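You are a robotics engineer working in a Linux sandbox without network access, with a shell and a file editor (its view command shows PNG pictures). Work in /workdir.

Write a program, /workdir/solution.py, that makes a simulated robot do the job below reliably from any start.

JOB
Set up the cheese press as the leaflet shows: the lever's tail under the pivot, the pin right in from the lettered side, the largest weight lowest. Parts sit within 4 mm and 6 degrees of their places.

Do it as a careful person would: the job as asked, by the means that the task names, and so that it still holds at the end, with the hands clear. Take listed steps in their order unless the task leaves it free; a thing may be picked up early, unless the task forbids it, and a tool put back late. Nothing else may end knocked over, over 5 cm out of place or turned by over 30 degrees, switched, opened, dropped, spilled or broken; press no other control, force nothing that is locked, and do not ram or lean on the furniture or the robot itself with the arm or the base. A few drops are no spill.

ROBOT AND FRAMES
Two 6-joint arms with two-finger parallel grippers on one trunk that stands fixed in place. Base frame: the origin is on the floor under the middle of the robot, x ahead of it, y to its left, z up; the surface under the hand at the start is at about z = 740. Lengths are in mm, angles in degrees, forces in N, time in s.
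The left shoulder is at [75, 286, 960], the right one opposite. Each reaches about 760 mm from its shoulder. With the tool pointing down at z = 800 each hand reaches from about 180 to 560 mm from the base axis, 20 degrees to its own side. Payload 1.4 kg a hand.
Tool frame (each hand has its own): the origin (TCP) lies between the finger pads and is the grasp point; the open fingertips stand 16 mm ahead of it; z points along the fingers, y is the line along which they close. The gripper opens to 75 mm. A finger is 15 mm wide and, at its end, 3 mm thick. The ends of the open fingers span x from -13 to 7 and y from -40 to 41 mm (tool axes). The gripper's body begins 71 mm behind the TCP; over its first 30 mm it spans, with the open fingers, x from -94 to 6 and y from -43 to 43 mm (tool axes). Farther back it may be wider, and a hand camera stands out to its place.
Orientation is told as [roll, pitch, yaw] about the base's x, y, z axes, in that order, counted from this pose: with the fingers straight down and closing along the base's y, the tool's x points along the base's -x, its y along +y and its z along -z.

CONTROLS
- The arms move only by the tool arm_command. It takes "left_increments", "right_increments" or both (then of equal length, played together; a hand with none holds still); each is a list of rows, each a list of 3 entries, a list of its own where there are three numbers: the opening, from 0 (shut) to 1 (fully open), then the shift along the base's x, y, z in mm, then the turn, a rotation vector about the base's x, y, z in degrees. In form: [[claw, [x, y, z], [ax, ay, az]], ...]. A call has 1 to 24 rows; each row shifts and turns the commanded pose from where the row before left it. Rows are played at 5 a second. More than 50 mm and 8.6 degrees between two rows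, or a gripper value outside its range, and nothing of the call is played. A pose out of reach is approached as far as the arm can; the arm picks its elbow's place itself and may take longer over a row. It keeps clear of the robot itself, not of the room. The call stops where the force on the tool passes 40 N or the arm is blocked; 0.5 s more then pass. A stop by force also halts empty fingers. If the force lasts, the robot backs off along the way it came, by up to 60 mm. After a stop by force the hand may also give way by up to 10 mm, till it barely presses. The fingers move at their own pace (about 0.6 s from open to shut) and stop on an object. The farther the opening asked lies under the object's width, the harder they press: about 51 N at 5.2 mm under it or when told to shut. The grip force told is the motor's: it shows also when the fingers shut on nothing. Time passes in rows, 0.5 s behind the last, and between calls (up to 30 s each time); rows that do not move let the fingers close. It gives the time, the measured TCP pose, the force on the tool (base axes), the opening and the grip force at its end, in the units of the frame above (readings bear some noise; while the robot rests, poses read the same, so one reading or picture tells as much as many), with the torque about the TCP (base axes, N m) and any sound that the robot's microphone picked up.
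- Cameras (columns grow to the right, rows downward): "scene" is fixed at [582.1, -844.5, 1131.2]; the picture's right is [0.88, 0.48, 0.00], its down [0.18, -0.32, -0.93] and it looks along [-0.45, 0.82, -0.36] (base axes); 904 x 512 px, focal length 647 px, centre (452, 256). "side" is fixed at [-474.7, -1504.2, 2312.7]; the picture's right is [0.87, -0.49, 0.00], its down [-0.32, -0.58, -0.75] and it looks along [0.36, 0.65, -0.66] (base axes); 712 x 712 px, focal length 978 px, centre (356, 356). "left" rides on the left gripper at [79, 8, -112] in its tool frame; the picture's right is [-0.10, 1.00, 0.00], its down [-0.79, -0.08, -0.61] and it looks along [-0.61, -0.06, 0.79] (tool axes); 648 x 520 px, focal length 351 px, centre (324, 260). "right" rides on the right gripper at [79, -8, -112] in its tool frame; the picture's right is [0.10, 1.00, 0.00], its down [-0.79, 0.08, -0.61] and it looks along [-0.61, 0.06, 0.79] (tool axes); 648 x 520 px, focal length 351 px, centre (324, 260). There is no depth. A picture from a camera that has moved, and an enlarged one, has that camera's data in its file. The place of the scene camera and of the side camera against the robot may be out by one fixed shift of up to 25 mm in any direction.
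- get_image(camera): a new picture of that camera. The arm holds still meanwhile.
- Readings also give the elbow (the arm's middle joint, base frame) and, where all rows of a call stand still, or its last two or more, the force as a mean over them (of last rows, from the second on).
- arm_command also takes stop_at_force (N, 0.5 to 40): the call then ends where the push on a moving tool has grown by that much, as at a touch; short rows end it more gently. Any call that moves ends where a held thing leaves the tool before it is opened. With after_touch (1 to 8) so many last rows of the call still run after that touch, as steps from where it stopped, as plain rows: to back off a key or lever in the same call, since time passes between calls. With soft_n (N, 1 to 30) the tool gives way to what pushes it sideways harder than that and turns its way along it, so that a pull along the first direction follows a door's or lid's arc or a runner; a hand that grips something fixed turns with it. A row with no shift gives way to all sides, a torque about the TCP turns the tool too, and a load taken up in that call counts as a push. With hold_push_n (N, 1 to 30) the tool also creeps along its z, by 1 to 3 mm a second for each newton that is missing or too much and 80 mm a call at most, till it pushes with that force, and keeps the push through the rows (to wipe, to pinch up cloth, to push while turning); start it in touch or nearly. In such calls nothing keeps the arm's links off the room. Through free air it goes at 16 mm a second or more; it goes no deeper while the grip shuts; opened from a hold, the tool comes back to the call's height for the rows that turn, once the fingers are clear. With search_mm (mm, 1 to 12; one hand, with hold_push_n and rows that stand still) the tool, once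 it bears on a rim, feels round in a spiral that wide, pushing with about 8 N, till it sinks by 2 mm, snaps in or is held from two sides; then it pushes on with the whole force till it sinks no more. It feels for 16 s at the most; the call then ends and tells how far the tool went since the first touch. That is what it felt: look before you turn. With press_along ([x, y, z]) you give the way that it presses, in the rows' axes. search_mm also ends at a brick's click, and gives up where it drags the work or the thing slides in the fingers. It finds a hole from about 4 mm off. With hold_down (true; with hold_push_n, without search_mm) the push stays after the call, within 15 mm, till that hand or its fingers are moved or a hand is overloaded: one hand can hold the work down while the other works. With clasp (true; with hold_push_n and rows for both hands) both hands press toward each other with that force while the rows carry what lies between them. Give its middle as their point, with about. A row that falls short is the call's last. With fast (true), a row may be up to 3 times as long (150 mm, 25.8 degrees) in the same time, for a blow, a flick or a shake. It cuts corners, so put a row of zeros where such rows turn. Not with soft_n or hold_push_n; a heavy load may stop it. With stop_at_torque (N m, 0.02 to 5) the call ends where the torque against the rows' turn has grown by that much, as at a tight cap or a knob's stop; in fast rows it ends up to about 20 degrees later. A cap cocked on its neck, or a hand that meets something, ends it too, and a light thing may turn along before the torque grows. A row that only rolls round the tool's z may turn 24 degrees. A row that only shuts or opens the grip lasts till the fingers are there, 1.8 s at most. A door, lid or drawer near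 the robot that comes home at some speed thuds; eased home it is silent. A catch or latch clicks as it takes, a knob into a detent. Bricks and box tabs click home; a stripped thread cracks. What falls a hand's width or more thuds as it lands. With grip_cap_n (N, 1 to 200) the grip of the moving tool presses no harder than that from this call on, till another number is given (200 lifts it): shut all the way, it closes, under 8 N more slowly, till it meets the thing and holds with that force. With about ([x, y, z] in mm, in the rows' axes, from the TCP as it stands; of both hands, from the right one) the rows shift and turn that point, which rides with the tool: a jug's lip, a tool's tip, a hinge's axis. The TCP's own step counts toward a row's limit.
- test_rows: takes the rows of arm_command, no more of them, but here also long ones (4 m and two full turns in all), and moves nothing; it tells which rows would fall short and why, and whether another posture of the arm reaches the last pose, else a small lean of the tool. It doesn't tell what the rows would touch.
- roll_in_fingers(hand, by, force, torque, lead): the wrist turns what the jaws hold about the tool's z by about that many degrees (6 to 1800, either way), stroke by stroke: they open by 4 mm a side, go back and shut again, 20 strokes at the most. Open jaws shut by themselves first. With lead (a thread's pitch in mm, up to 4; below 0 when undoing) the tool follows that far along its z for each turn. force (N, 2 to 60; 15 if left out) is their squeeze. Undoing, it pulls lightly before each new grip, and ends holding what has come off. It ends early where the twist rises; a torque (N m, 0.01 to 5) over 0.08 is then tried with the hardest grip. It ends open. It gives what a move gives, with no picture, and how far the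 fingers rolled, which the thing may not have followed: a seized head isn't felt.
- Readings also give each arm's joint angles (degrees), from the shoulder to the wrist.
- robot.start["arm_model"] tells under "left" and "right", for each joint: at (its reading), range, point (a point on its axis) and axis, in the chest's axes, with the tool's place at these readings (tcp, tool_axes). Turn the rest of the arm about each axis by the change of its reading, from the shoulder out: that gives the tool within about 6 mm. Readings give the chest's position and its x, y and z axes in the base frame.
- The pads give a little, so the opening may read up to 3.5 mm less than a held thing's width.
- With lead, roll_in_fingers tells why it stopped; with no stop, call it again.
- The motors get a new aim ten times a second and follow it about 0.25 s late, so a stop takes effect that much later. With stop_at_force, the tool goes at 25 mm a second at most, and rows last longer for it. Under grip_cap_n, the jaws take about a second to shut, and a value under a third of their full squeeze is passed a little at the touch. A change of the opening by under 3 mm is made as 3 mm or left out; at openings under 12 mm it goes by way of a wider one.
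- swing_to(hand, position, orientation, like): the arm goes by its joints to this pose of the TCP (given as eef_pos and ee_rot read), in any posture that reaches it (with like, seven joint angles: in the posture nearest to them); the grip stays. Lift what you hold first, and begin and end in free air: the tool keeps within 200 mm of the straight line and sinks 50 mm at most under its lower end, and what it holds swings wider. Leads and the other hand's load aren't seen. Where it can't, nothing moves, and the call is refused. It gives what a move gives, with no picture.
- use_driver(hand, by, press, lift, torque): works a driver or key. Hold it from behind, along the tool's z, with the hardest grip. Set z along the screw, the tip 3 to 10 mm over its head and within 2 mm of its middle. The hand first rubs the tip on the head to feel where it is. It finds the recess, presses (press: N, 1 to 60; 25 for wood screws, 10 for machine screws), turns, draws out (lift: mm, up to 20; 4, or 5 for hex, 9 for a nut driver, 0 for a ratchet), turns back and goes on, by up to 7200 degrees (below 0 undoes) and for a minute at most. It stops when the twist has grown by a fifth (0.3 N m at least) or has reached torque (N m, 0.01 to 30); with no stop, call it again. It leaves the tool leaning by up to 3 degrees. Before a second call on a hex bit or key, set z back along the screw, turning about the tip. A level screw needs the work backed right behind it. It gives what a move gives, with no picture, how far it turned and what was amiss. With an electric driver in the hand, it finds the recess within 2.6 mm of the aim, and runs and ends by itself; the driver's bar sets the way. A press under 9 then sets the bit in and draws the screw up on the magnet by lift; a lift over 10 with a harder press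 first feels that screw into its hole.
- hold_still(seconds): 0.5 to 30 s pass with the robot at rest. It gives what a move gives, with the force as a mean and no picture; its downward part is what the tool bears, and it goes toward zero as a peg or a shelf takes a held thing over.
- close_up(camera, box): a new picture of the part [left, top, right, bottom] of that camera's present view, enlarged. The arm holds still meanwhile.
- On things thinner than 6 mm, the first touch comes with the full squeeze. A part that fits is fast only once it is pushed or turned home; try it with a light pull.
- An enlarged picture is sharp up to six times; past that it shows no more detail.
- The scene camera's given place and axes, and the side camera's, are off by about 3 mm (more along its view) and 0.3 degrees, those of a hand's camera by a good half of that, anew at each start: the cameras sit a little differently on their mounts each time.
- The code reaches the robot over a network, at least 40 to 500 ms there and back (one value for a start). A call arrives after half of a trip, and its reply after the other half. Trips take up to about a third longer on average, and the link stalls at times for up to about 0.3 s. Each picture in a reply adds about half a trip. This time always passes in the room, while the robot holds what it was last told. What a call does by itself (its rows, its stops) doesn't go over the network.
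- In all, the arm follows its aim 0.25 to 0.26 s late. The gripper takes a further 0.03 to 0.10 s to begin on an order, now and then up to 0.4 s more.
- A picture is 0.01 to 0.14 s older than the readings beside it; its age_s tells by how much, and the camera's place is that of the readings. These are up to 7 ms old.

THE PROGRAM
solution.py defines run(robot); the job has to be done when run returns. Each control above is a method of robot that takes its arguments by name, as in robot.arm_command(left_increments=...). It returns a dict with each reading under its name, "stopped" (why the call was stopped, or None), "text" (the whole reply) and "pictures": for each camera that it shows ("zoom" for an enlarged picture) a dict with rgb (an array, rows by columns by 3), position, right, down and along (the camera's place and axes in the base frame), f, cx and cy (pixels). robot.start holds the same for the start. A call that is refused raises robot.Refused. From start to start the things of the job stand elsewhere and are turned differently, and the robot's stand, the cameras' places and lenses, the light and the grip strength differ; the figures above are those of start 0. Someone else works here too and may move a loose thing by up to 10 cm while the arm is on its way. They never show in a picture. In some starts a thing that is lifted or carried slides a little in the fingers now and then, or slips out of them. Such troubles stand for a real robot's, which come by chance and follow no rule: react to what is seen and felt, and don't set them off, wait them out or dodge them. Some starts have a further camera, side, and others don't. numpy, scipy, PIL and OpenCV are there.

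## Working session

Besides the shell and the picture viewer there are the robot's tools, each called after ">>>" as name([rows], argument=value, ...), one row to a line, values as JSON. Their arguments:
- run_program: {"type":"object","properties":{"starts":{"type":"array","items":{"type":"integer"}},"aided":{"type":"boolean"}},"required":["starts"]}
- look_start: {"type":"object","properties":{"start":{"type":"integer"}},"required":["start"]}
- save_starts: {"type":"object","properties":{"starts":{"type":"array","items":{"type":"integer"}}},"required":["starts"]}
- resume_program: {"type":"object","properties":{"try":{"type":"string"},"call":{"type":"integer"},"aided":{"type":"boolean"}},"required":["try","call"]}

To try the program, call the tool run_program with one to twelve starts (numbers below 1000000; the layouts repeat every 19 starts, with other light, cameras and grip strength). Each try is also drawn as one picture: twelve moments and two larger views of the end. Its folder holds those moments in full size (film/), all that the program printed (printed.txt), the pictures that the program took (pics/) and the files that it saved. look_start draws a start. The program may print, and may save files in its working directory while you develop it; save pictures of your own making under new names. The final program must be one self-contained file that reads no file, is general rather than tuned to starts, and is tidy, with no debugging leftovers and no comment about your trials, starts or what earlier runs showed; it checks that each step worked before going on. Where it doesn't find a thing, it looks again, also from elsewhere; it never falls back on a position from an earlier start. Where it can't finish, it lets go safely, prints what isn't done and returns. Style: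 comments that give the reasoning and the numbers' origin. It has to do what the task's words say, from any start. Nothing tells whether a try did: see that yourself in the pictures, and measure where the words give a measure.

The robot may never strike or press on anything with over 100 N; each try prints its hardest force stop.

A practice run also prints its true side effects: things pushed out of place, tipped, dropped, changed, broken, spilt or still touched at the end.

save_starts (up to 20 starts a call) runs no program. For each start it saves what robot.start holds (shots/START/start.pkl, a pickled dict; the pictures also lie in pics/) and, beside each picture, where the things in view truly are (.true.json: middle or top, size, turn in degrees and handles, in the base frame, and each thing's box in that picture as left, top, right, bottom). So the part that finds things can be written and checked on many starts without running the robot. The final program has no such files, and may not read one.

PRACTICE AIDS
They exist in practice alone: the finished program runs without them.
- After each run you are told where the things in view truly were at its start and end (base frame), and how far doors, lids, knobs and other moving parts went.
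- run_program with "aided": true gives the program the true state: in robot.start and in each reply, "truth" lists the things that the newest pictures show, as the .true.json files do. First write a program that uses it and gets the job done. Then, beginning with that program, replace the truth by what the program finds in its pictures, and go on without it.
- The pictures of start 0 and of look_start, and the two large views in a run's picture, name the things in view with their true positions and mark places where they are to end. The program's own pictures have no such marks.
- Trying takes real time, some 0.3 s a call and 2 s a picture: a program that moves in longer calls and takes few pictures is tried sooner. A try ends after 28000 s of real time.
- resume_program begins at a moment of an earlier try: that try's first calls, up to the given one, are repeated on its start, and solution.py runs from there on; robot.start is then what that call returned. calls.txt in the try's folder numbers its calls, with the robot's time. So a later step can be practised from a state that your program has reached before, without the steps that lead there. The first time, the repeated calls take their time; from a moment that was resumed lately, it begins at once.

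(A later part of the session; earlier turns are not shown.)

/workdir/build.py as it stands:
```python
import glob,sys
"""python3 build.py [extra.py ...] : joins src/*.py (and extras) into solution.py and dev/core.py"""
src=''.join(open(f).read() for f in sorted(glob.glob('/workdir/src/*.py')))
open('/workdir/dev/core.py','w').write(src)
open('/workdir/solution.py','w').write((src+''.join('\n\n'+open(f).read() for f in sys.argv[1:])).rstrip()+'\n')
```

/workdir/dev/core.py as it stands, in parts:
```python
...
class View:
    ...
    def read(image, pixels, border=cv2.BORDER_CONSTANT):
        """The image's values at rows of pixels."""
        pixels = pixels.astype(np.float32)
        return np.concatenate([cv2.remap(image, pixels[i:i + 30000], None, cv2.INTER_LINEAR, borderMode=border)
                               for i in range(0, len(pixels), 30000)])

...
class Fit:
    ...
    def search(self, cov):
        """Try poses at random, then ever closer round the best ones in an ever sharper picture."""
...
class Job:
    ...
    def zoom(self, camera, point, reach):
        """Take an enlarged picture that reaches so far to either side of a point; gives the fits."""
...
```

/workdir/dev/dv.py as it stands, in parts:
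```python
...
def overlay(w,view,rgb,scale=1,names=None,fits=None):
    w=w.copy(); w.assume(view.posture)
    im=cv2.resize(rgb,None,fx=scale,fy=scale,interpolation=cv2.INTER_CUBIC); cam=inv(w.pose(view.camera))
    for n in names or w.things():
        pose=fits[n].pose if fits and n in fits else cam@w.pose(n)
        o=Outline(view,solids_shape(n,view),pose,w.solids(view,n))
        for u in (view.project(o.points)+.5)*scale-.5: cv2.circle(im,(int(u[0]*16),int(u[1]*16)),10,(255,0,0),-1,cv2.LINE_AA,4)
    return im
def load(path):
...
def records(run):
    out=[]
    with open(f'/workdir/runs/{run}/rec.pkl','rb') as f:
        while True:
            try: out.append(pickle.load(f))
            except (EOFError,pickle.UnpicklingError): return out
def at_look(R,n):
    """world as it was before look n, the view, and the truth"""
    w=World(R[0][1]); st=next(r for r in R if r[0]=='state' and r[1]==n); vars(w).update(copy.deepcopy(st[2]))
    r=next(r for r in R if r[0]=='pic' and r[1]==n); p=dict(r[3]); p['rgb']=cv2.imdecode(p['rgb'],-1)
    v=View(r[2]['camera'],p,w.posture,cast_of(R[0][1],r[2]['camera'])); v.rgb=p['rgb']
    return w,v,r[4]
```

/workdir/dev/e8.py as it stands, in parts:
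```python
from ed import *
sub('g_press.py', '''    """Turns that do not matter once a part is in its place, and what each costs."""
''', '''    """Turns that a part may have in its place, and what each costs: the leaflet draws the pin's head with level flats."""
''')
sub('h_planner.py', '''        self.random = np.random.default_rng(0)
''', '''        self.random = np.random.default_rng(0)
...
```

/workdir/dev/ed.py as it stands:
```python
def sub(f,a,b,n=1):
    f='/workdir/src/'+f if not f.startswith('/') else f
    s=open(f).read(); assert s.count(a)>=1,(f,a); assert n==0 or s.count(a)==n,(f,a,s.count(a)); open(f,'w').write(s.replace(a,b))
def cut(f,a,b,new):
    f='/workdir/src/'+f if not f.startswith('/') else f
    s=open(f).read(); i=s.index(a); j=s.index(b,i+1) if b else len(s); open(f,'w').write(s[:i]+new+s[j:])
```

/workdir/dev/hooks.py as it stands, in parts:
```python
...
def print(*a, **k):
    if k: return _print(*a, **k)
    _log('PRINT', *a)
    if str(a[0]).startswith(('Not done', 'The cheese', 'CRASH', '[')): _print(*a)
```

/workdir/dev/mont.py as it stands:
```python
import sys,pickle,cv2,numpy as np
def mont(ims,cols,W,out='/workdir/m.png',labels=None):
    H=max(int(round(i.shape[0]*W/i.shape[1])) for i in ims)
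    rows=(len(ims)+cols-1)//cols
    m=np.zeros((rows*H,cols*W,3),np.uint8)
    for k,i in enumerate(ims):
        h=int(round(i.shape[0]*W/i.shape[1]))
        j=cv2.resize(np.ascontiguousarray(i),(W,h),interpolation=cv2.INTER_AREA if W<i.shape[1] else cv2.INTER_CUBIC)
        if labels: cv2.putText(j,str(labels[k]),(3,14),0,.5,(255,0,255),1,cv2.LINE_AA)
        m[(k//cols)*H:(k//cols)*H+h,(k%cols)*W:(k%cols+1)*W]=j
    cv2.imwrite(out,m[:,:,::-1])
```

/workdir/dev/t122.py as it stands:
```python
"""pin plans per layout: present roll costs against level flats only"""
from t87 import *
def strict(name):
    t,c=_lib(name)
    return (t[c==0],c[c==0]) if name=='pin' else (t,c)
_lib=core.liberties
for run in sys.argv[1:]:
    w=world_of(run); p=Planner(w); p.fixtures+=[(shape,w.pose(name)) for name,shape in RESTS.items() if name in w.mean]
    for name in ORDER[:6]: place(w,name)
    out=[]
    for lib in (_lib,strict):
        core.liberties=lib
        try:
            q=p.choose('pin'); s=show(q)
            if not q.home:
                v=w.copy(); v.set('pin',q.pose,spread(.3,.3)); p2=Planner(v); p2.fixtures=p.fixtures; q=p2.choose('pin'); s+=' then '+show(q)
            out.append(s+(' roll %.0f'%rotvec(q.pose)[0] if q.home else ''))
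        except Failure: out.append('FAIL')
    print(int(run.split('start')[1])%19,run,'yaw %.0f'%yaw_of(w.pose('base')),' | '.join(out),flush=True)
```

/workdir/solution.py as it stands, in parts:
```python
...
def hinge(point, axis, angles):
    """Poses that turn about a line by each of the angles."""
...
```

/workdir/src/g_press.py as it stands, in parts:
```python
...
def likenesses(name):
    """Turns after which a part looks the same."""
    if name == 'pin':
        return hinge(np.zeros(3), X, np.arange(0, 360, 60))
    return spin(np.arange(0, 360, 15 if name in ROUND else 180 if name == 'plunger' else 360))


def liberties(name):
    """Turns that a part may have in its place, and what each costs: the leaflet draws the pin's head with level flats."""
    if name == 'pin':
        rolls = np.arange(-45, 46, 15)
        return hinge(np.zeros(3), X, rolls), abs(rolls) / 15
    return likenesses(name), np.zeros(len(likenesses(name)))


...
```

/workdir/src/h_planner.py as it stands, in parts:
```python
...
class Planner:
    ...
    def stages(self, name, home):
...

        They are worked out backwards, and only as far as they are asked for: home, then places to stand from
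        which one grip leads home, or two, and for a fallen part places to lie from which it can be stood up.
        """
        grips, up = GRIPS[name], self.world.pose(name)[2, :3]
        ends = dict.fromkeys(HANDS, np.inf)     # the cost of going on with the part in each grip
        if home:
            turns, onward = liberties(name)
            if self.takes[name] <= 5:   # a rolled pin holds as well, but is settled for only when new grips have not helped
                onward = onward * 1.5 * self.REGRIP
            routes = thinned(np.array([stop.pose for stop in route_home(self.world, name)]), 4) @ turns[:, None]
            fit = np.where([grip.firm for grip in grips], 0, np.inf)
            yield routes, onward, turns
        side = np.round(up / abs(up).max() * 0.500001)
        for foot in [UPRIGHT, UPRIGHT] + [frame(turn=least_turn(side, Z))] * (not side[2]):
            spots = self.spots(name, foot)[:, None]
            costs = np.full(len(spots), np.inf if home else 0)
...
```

```bash
cd /workdir; python3 - <<'EOF'
import json,glob,pickle
for n in range(19):
    for f in sorted(glob.glob(f'/workdir/shots/{n}/pics/*.true.json')):
        j=json.load(open(f)); j=j if isinstance(j,list) else j.get('things',[])
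        p=[t for t in j if 'pin' in t['name']]
        if p: t=p[0]; print(n,t['yaw'],t.get('tilt'),t.get('foot_top_z'),t['foot_top_z'][1]-t['foot_top_z'][0]); break
EOF
for s in 2019 3083 3069 3075; do grep -A14 "== take pin" runs/041_start$s/log.txt | grep " grip" | head -1; done; cd dev; cat > t124.py <<'EOF'
from dv import *
import re
ims=[]
for s in sys.argv[1:]:
    L=open(f'/workdir/runs/{s}/log.txt').read().split('\n'); i=max(k for k,l in enumerate(L) if 'HOME pin' in l)
    n=int(re.search(r'#(\d+)',next(l for l in L[i::-1] if 'zoom#' in l))[1])
    w,v,T=at_look(records(s),n); ims.append(np.vstack([cv2.resize(x,(486,390)) for x in (v.rgb,overlay(w,v,v.rgb,1,['pin']))]))
cv2.imwrite('/workdir/m.png',np.hstack(ims)[...,::-1])
EOF
OMP_NUM_THREADS=1 python3 t124.py 041_start2019 041_start3083 041_start3120 041_start3091
```

```text
0 -90.0 90 [745.0, 773.0] 28.0
1 -90.0 90 [745.0, 773.0] 28.0
2 -90.0 90 [745.0, 773.0] 28.0
3 -90.0 90 [745.0, 773.0] 28.0
4 -90.0 90 [745.0, 773.0] 28.0
5 -90.0 90 [745.0, 773.0] 28.0
6 -90.0 90 [745.0, 773.0] 28.0
7 -90.0 90 [745.0, 773.0] 28.0
8 -90.0 90 [745.0, 773.0] 28.0
9 -90.0 90 [745.0, 773.0] 28.0
10 -90.0 90 [745.0, 773.0] 28.0
11 -90.0 90 [745.0, 773.0] 28.0
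12 -90.0 90 [745.0, 773.0] 28.0
13 -88.0 90 [745.0, 773.0] 28.0
14 -86.0 90 [745.0, 773.0] 28.0
15 -90.0 90 [745.0, 773.0] 28.0
16 -90.0 90 [745.0, 773.0] 28.0
17 -90.0 90 [745.0, 773.0] 28.0
18 -90.0 90 [745.0, 773.0] 28.0
1904 632.1 c344  grip 0 -> 19.4
1671 581.7 c295  grip 0 -> 19.5
2014 672.0 c309  grip 0 -> 19.5
2160 611.5 c336  grip 0 -> 19.3
```

View /workdir/m.png

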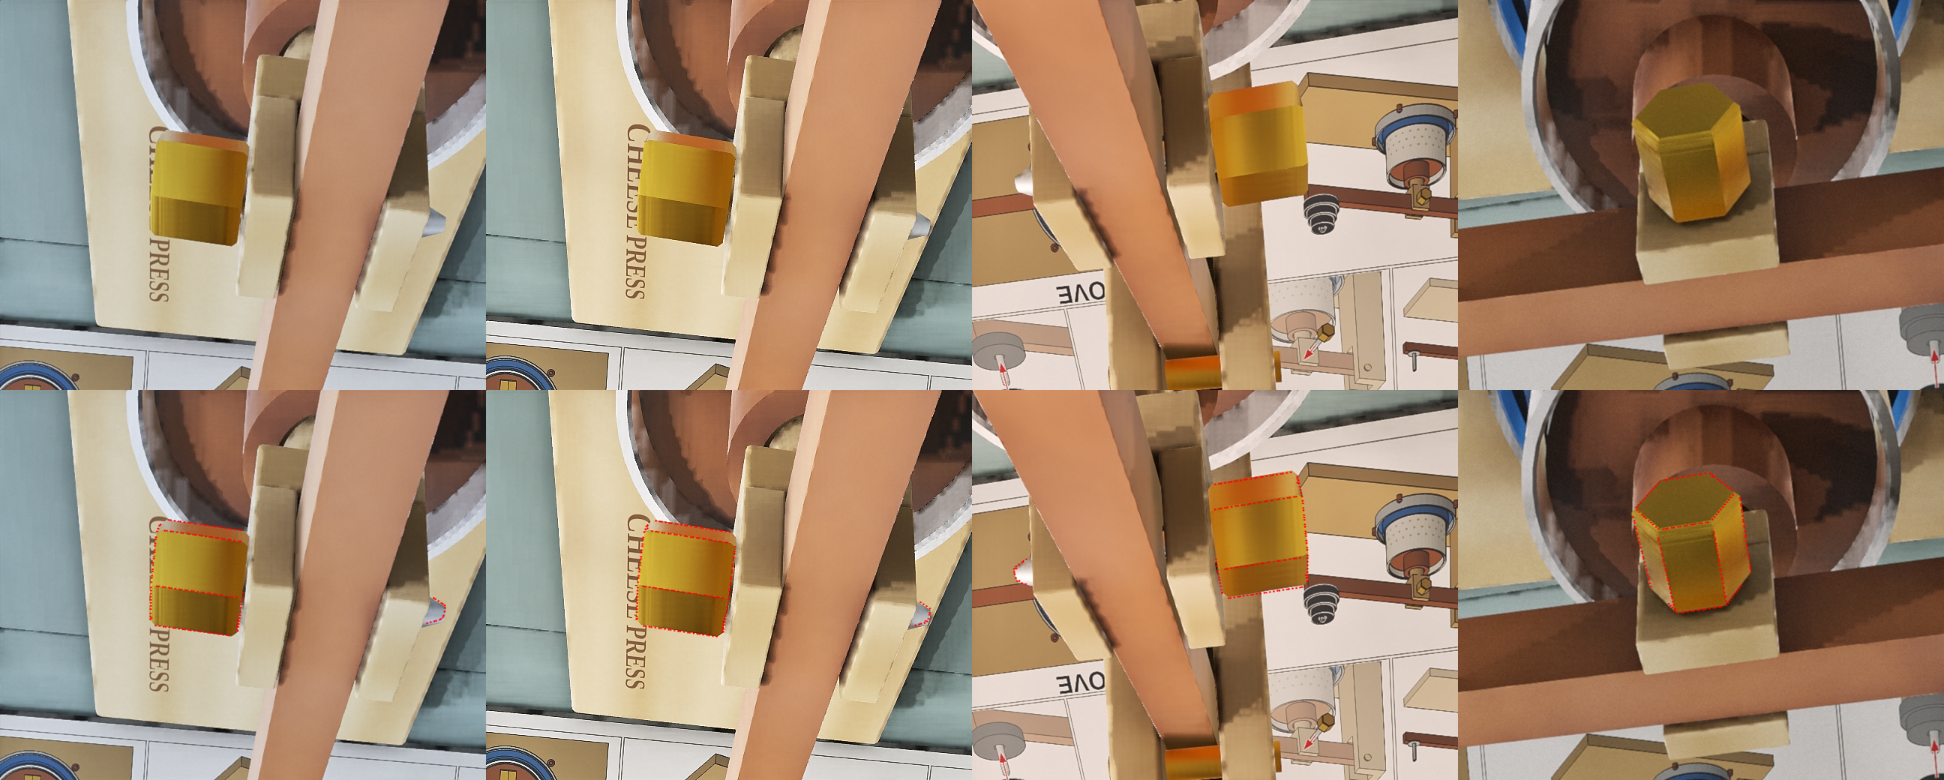

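```bash
cd /workdir; ls -la pics | head; ls runs | head -20; ls runs/001*/pics runs/002*/pics 2>/dev/null | head -60
```

```text
total 8
drwxr-xr-x  2 agent agent 4096 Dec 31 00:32 .
drwxr-xr-x 22 agent agent 4096 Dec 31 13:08 ..
002_start1
003_start4
004_start14
004_start9
005_start9
006_start0
006_start1
006_start10
006_start11
006_start15
006_start17
006_start18
006_start2
006_start3
006_start5
006_start6
006_start8
007_start12
007_start3
008_start3
runs/002_start1/pics:
007_zoom.png
```

```bash
cd /workdir; ls runs/003_start4/pics runs/004_start14/pics runs/004_start9/pics | tr '\n' ' '; python3 - <<'EOF'
import cv2,glob,numpy as np
fs=sorted(glob.glob('/workdir/runs/00[234]_*/pics/*zoom.png')); print(len(fs))
out=[]
for f in fs[:48]:
    i=cv2.resize(cv2.imread(f),(240,180)); cv2.putText(i,f.split('runs/')[1].replace('/pics','').replace('_zoom.png','').replace('_start','s'),(2,14),0,.5,(0,0,255),1); out.append(i)
while len(out)%8: out.append(np.zeros_like(out[0]))
cv2.imwrite('/workdir/m.png',np.vstack([np.hstack(out[k:k+8]) for k in range(0,len(out),8)]))
EOF
```

```text
1ls: cannot access 'runs/003_start4/pics': No such file or directory
ls: cannot access 'runs/004_start14/pics': No such file or directory
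ls: cannot access 'runs/004_start9/pics': No such file or directory
```

View /workdir/m.png

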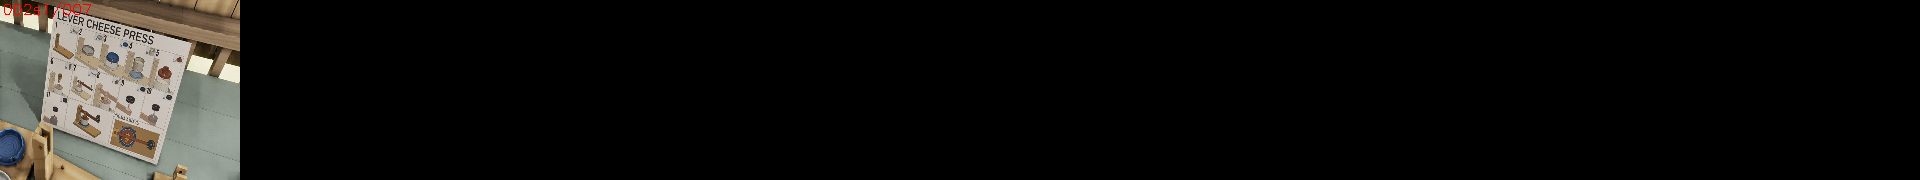

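```bash
cd /workdir/dev; cat > t125.py <<'EOF'
from dv import *
import re
def pic(run,n):
    with open(f'/workdir/runs/{run}/rec.pkl','rb') as f:
        while True:
            r=pickle.load(f)
            if r[0]=='pic' and r[1]==n: return cv2.imdecode(r[3]['rgb'],-1)
s='041_start3120'
L=open(f'/workdir/runs/{s}/log.txt').read().split('\n'); i=max(k for k,l in enumerate(L) if 'HOME pin' in l)
n=int(re.search(r'#(\d+)',next(l for l in L[i::-1] if 'zoom#' in l))[1])
a,b=pic(s,n),pic('039_start2019',392); print(a.shape,b.shape)
up=lambda c: cv2.resize(c,(600,600),interpolation=cv2.INTER_CUBIC)
cv2.imwrite('/workdir/m.png',np.hstack([up(a[::-1,::-1][200:320,20:140]),up(a[::-1,::-1][10:130,130:250]),up(b[210:330,20:140])])[...,::-1])
EOF
OMP_NUM_THREADS=1 python3 t125.py
```

```text
(520, 648, 3) (520, 648, 3)
```

View /workdir/m.png

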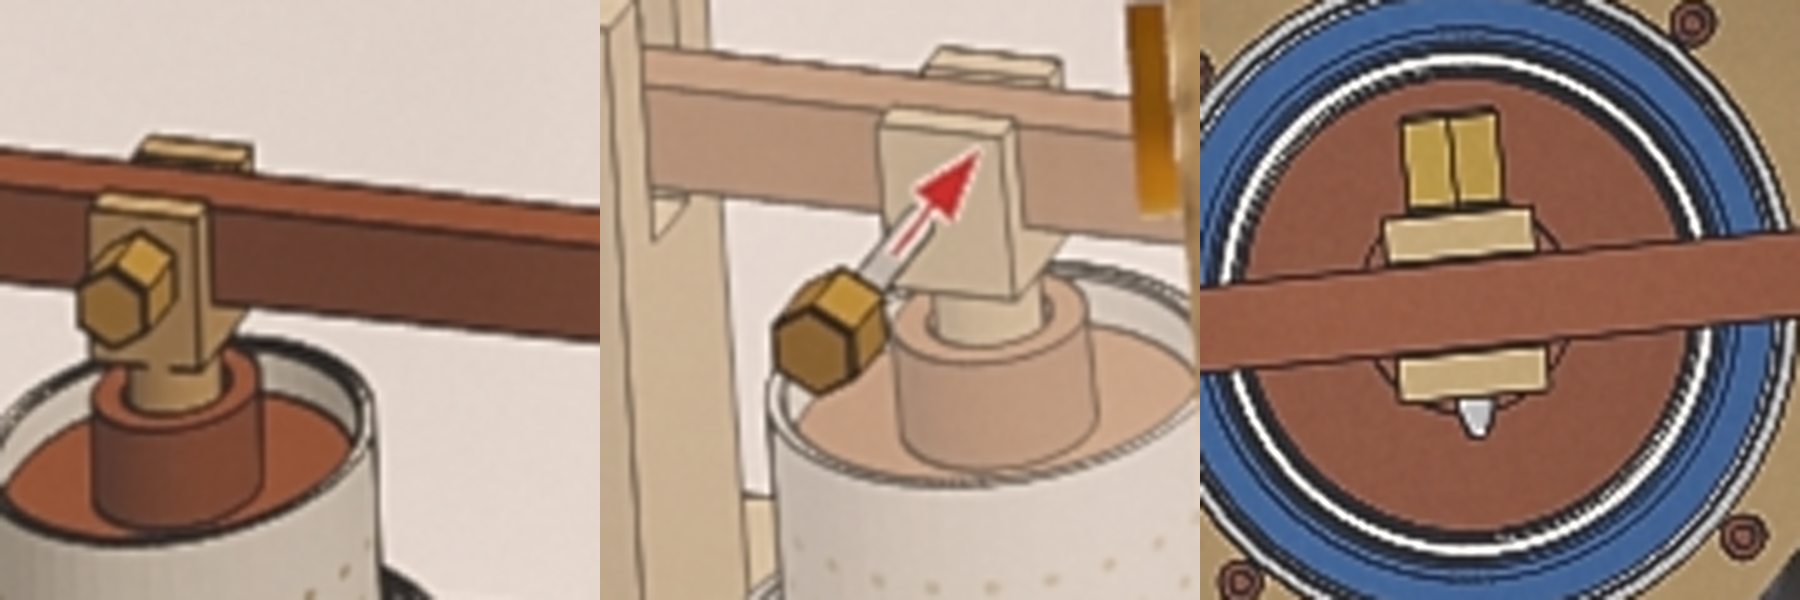

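```bash
cd /workdir/dev; cat > e9.py <<'EOF'
from ed import *
cut('g_press.py', '''    """Turns that a part may have in its place, and what''', '''    return likenesses(name), np.zeros''', '''    """Turns that a part may have in its place, and what each costs."""
    if name == 'pin':   # it lies on a flat of its head, but the leaflet draws it rolled by 30 degrees, with a corner up
        rolls = np.arange(-45, 46, 15)
        return hinge(np.zeros(3), X, rolls), abs(abs(rolls) - 30) / 15
''')
sub('h_planner.py', '''   # a rolled pin holds as well, but is settled for only when new grips have not helped''', '''   # the pin holds at any roll, but another is settled for only when new grips fail''')
EOF
python3 e9.py; cd ..; python3 build.py; cp final_v15.py solution.py; cd dev; sed -i 's/for lib in (_lib,strict):/for lib in (_lib,):/' t122.py
A="036_start0 036_start1007 036_start2014 023_start1 023_start2 021_start3 023_start4 021_start5 024_start24 021_start6 023_start7"; B="022_start8 024_start28 023_start10 021_start11 023_start12 023_start13 023_start14 023_start15 023_start16 023_start17 024_start37"
(OMP_NUM_THREADS=1 timeout 550 python3 t122.py $A > /tmp/a.txt 2>&1 &  OMP_NUM_THREADS=1 timeout 550 python3 t122.py $B > /tmp/b.txt 2>&1; wait); cat /tmp/a.txt /tmp/b.txt
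```

```text
0 036_start0 yaw -87 rR9.1/-22 then r0.5/22 roll 30
0 036_start1007 yaw -87 rR9.3/-22 then r0.5/22 roll 30
0 036_start2014 yaw -87 rR9.4/-22 then r0.5/22 roll 30
1 023_start1 yaw -99 r0.7/22 roll 30
2 023_start2 yaw -88 r0.5/22 roll 30
3 021_start3 yaw -5 r0.6/22 roll -30
4 023_start4 yaw 176 rR7.2/-0 then r0.2/12 roll 30
5 021_start5 yaw -0 r0.8/22 roll -30
5 024_start24 yaw -1 r0.8/22 roll -30
6 021_start6 yaw -170 rR7.7/-0 then l0.5/22 roll 30
7 023_start7 yaw -91 rR7.8/-19 then r0.5/22 roll 30
8 022_start8 yaw -90 rR7.8/-19 then r0.5/22 roll 30
9 024_start28 yaw -87 rR7.7/-15 then r0.5/22 roll 30
10 023_start10 yaw 10 r0.6/22 roll -30
11 021_start11 yaw -178 rR7.2/-15 then r0.0/-0 roll 30
12 023_start12 yaw -87 r0.5/22 roll 30
13 023_start13 yaw -92 r0.5/22 roll 30
14 023_start14 yaw -92 rR7.7/-15 then r0.5/22 roll 30
15 023_start15 yaw -89 r0.5/22 roll 30
16 023_start16 yaw -93 r0.5/22 roll 30
17 023_start17 yaw -79 rR7.9/-19 then r0.5/22 roll 30
18 024_start37 yaw -97 rR7.4/-15 then r0.3/-0 roll 30
```

```bash
cd /workdir; rm -rf src_bak18; cp -r src src_bak18; python3 build.py; cp solution.py final_v16.py; diff final_v15.py solution.py
```

```text
1194,1195c1194,1195
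<     """Turns that do not matter once a part is in its place, and what each costs."""
<     if name == 'pin':
---
>     """Turns that a part may have in its place, and what each costs."""
>     if name == 'pin':   # it lies on a flat of its head, but the leaflet draws it rolled by 30 degrees, with a corner up
1197c1197
<         return hinge(np.zeros(3), X, rolls), abs(rolls) / 15
---
>         return hinge(np.zeros(3), X, rolls), abs(abs(rolls) - 30) / 15
1361a1362
>         self.takes = Counter()      # how often each part has been reached for
1445a1447,1448
>             if self.takes[name] <= 5:   # the pin holds at any roll, but another is settled for only when new grips fail
>                 onward = onward * 1.5 * self.REGRIP
1473a1477,1478
>         else:
>             self.takes[name] += 1
```

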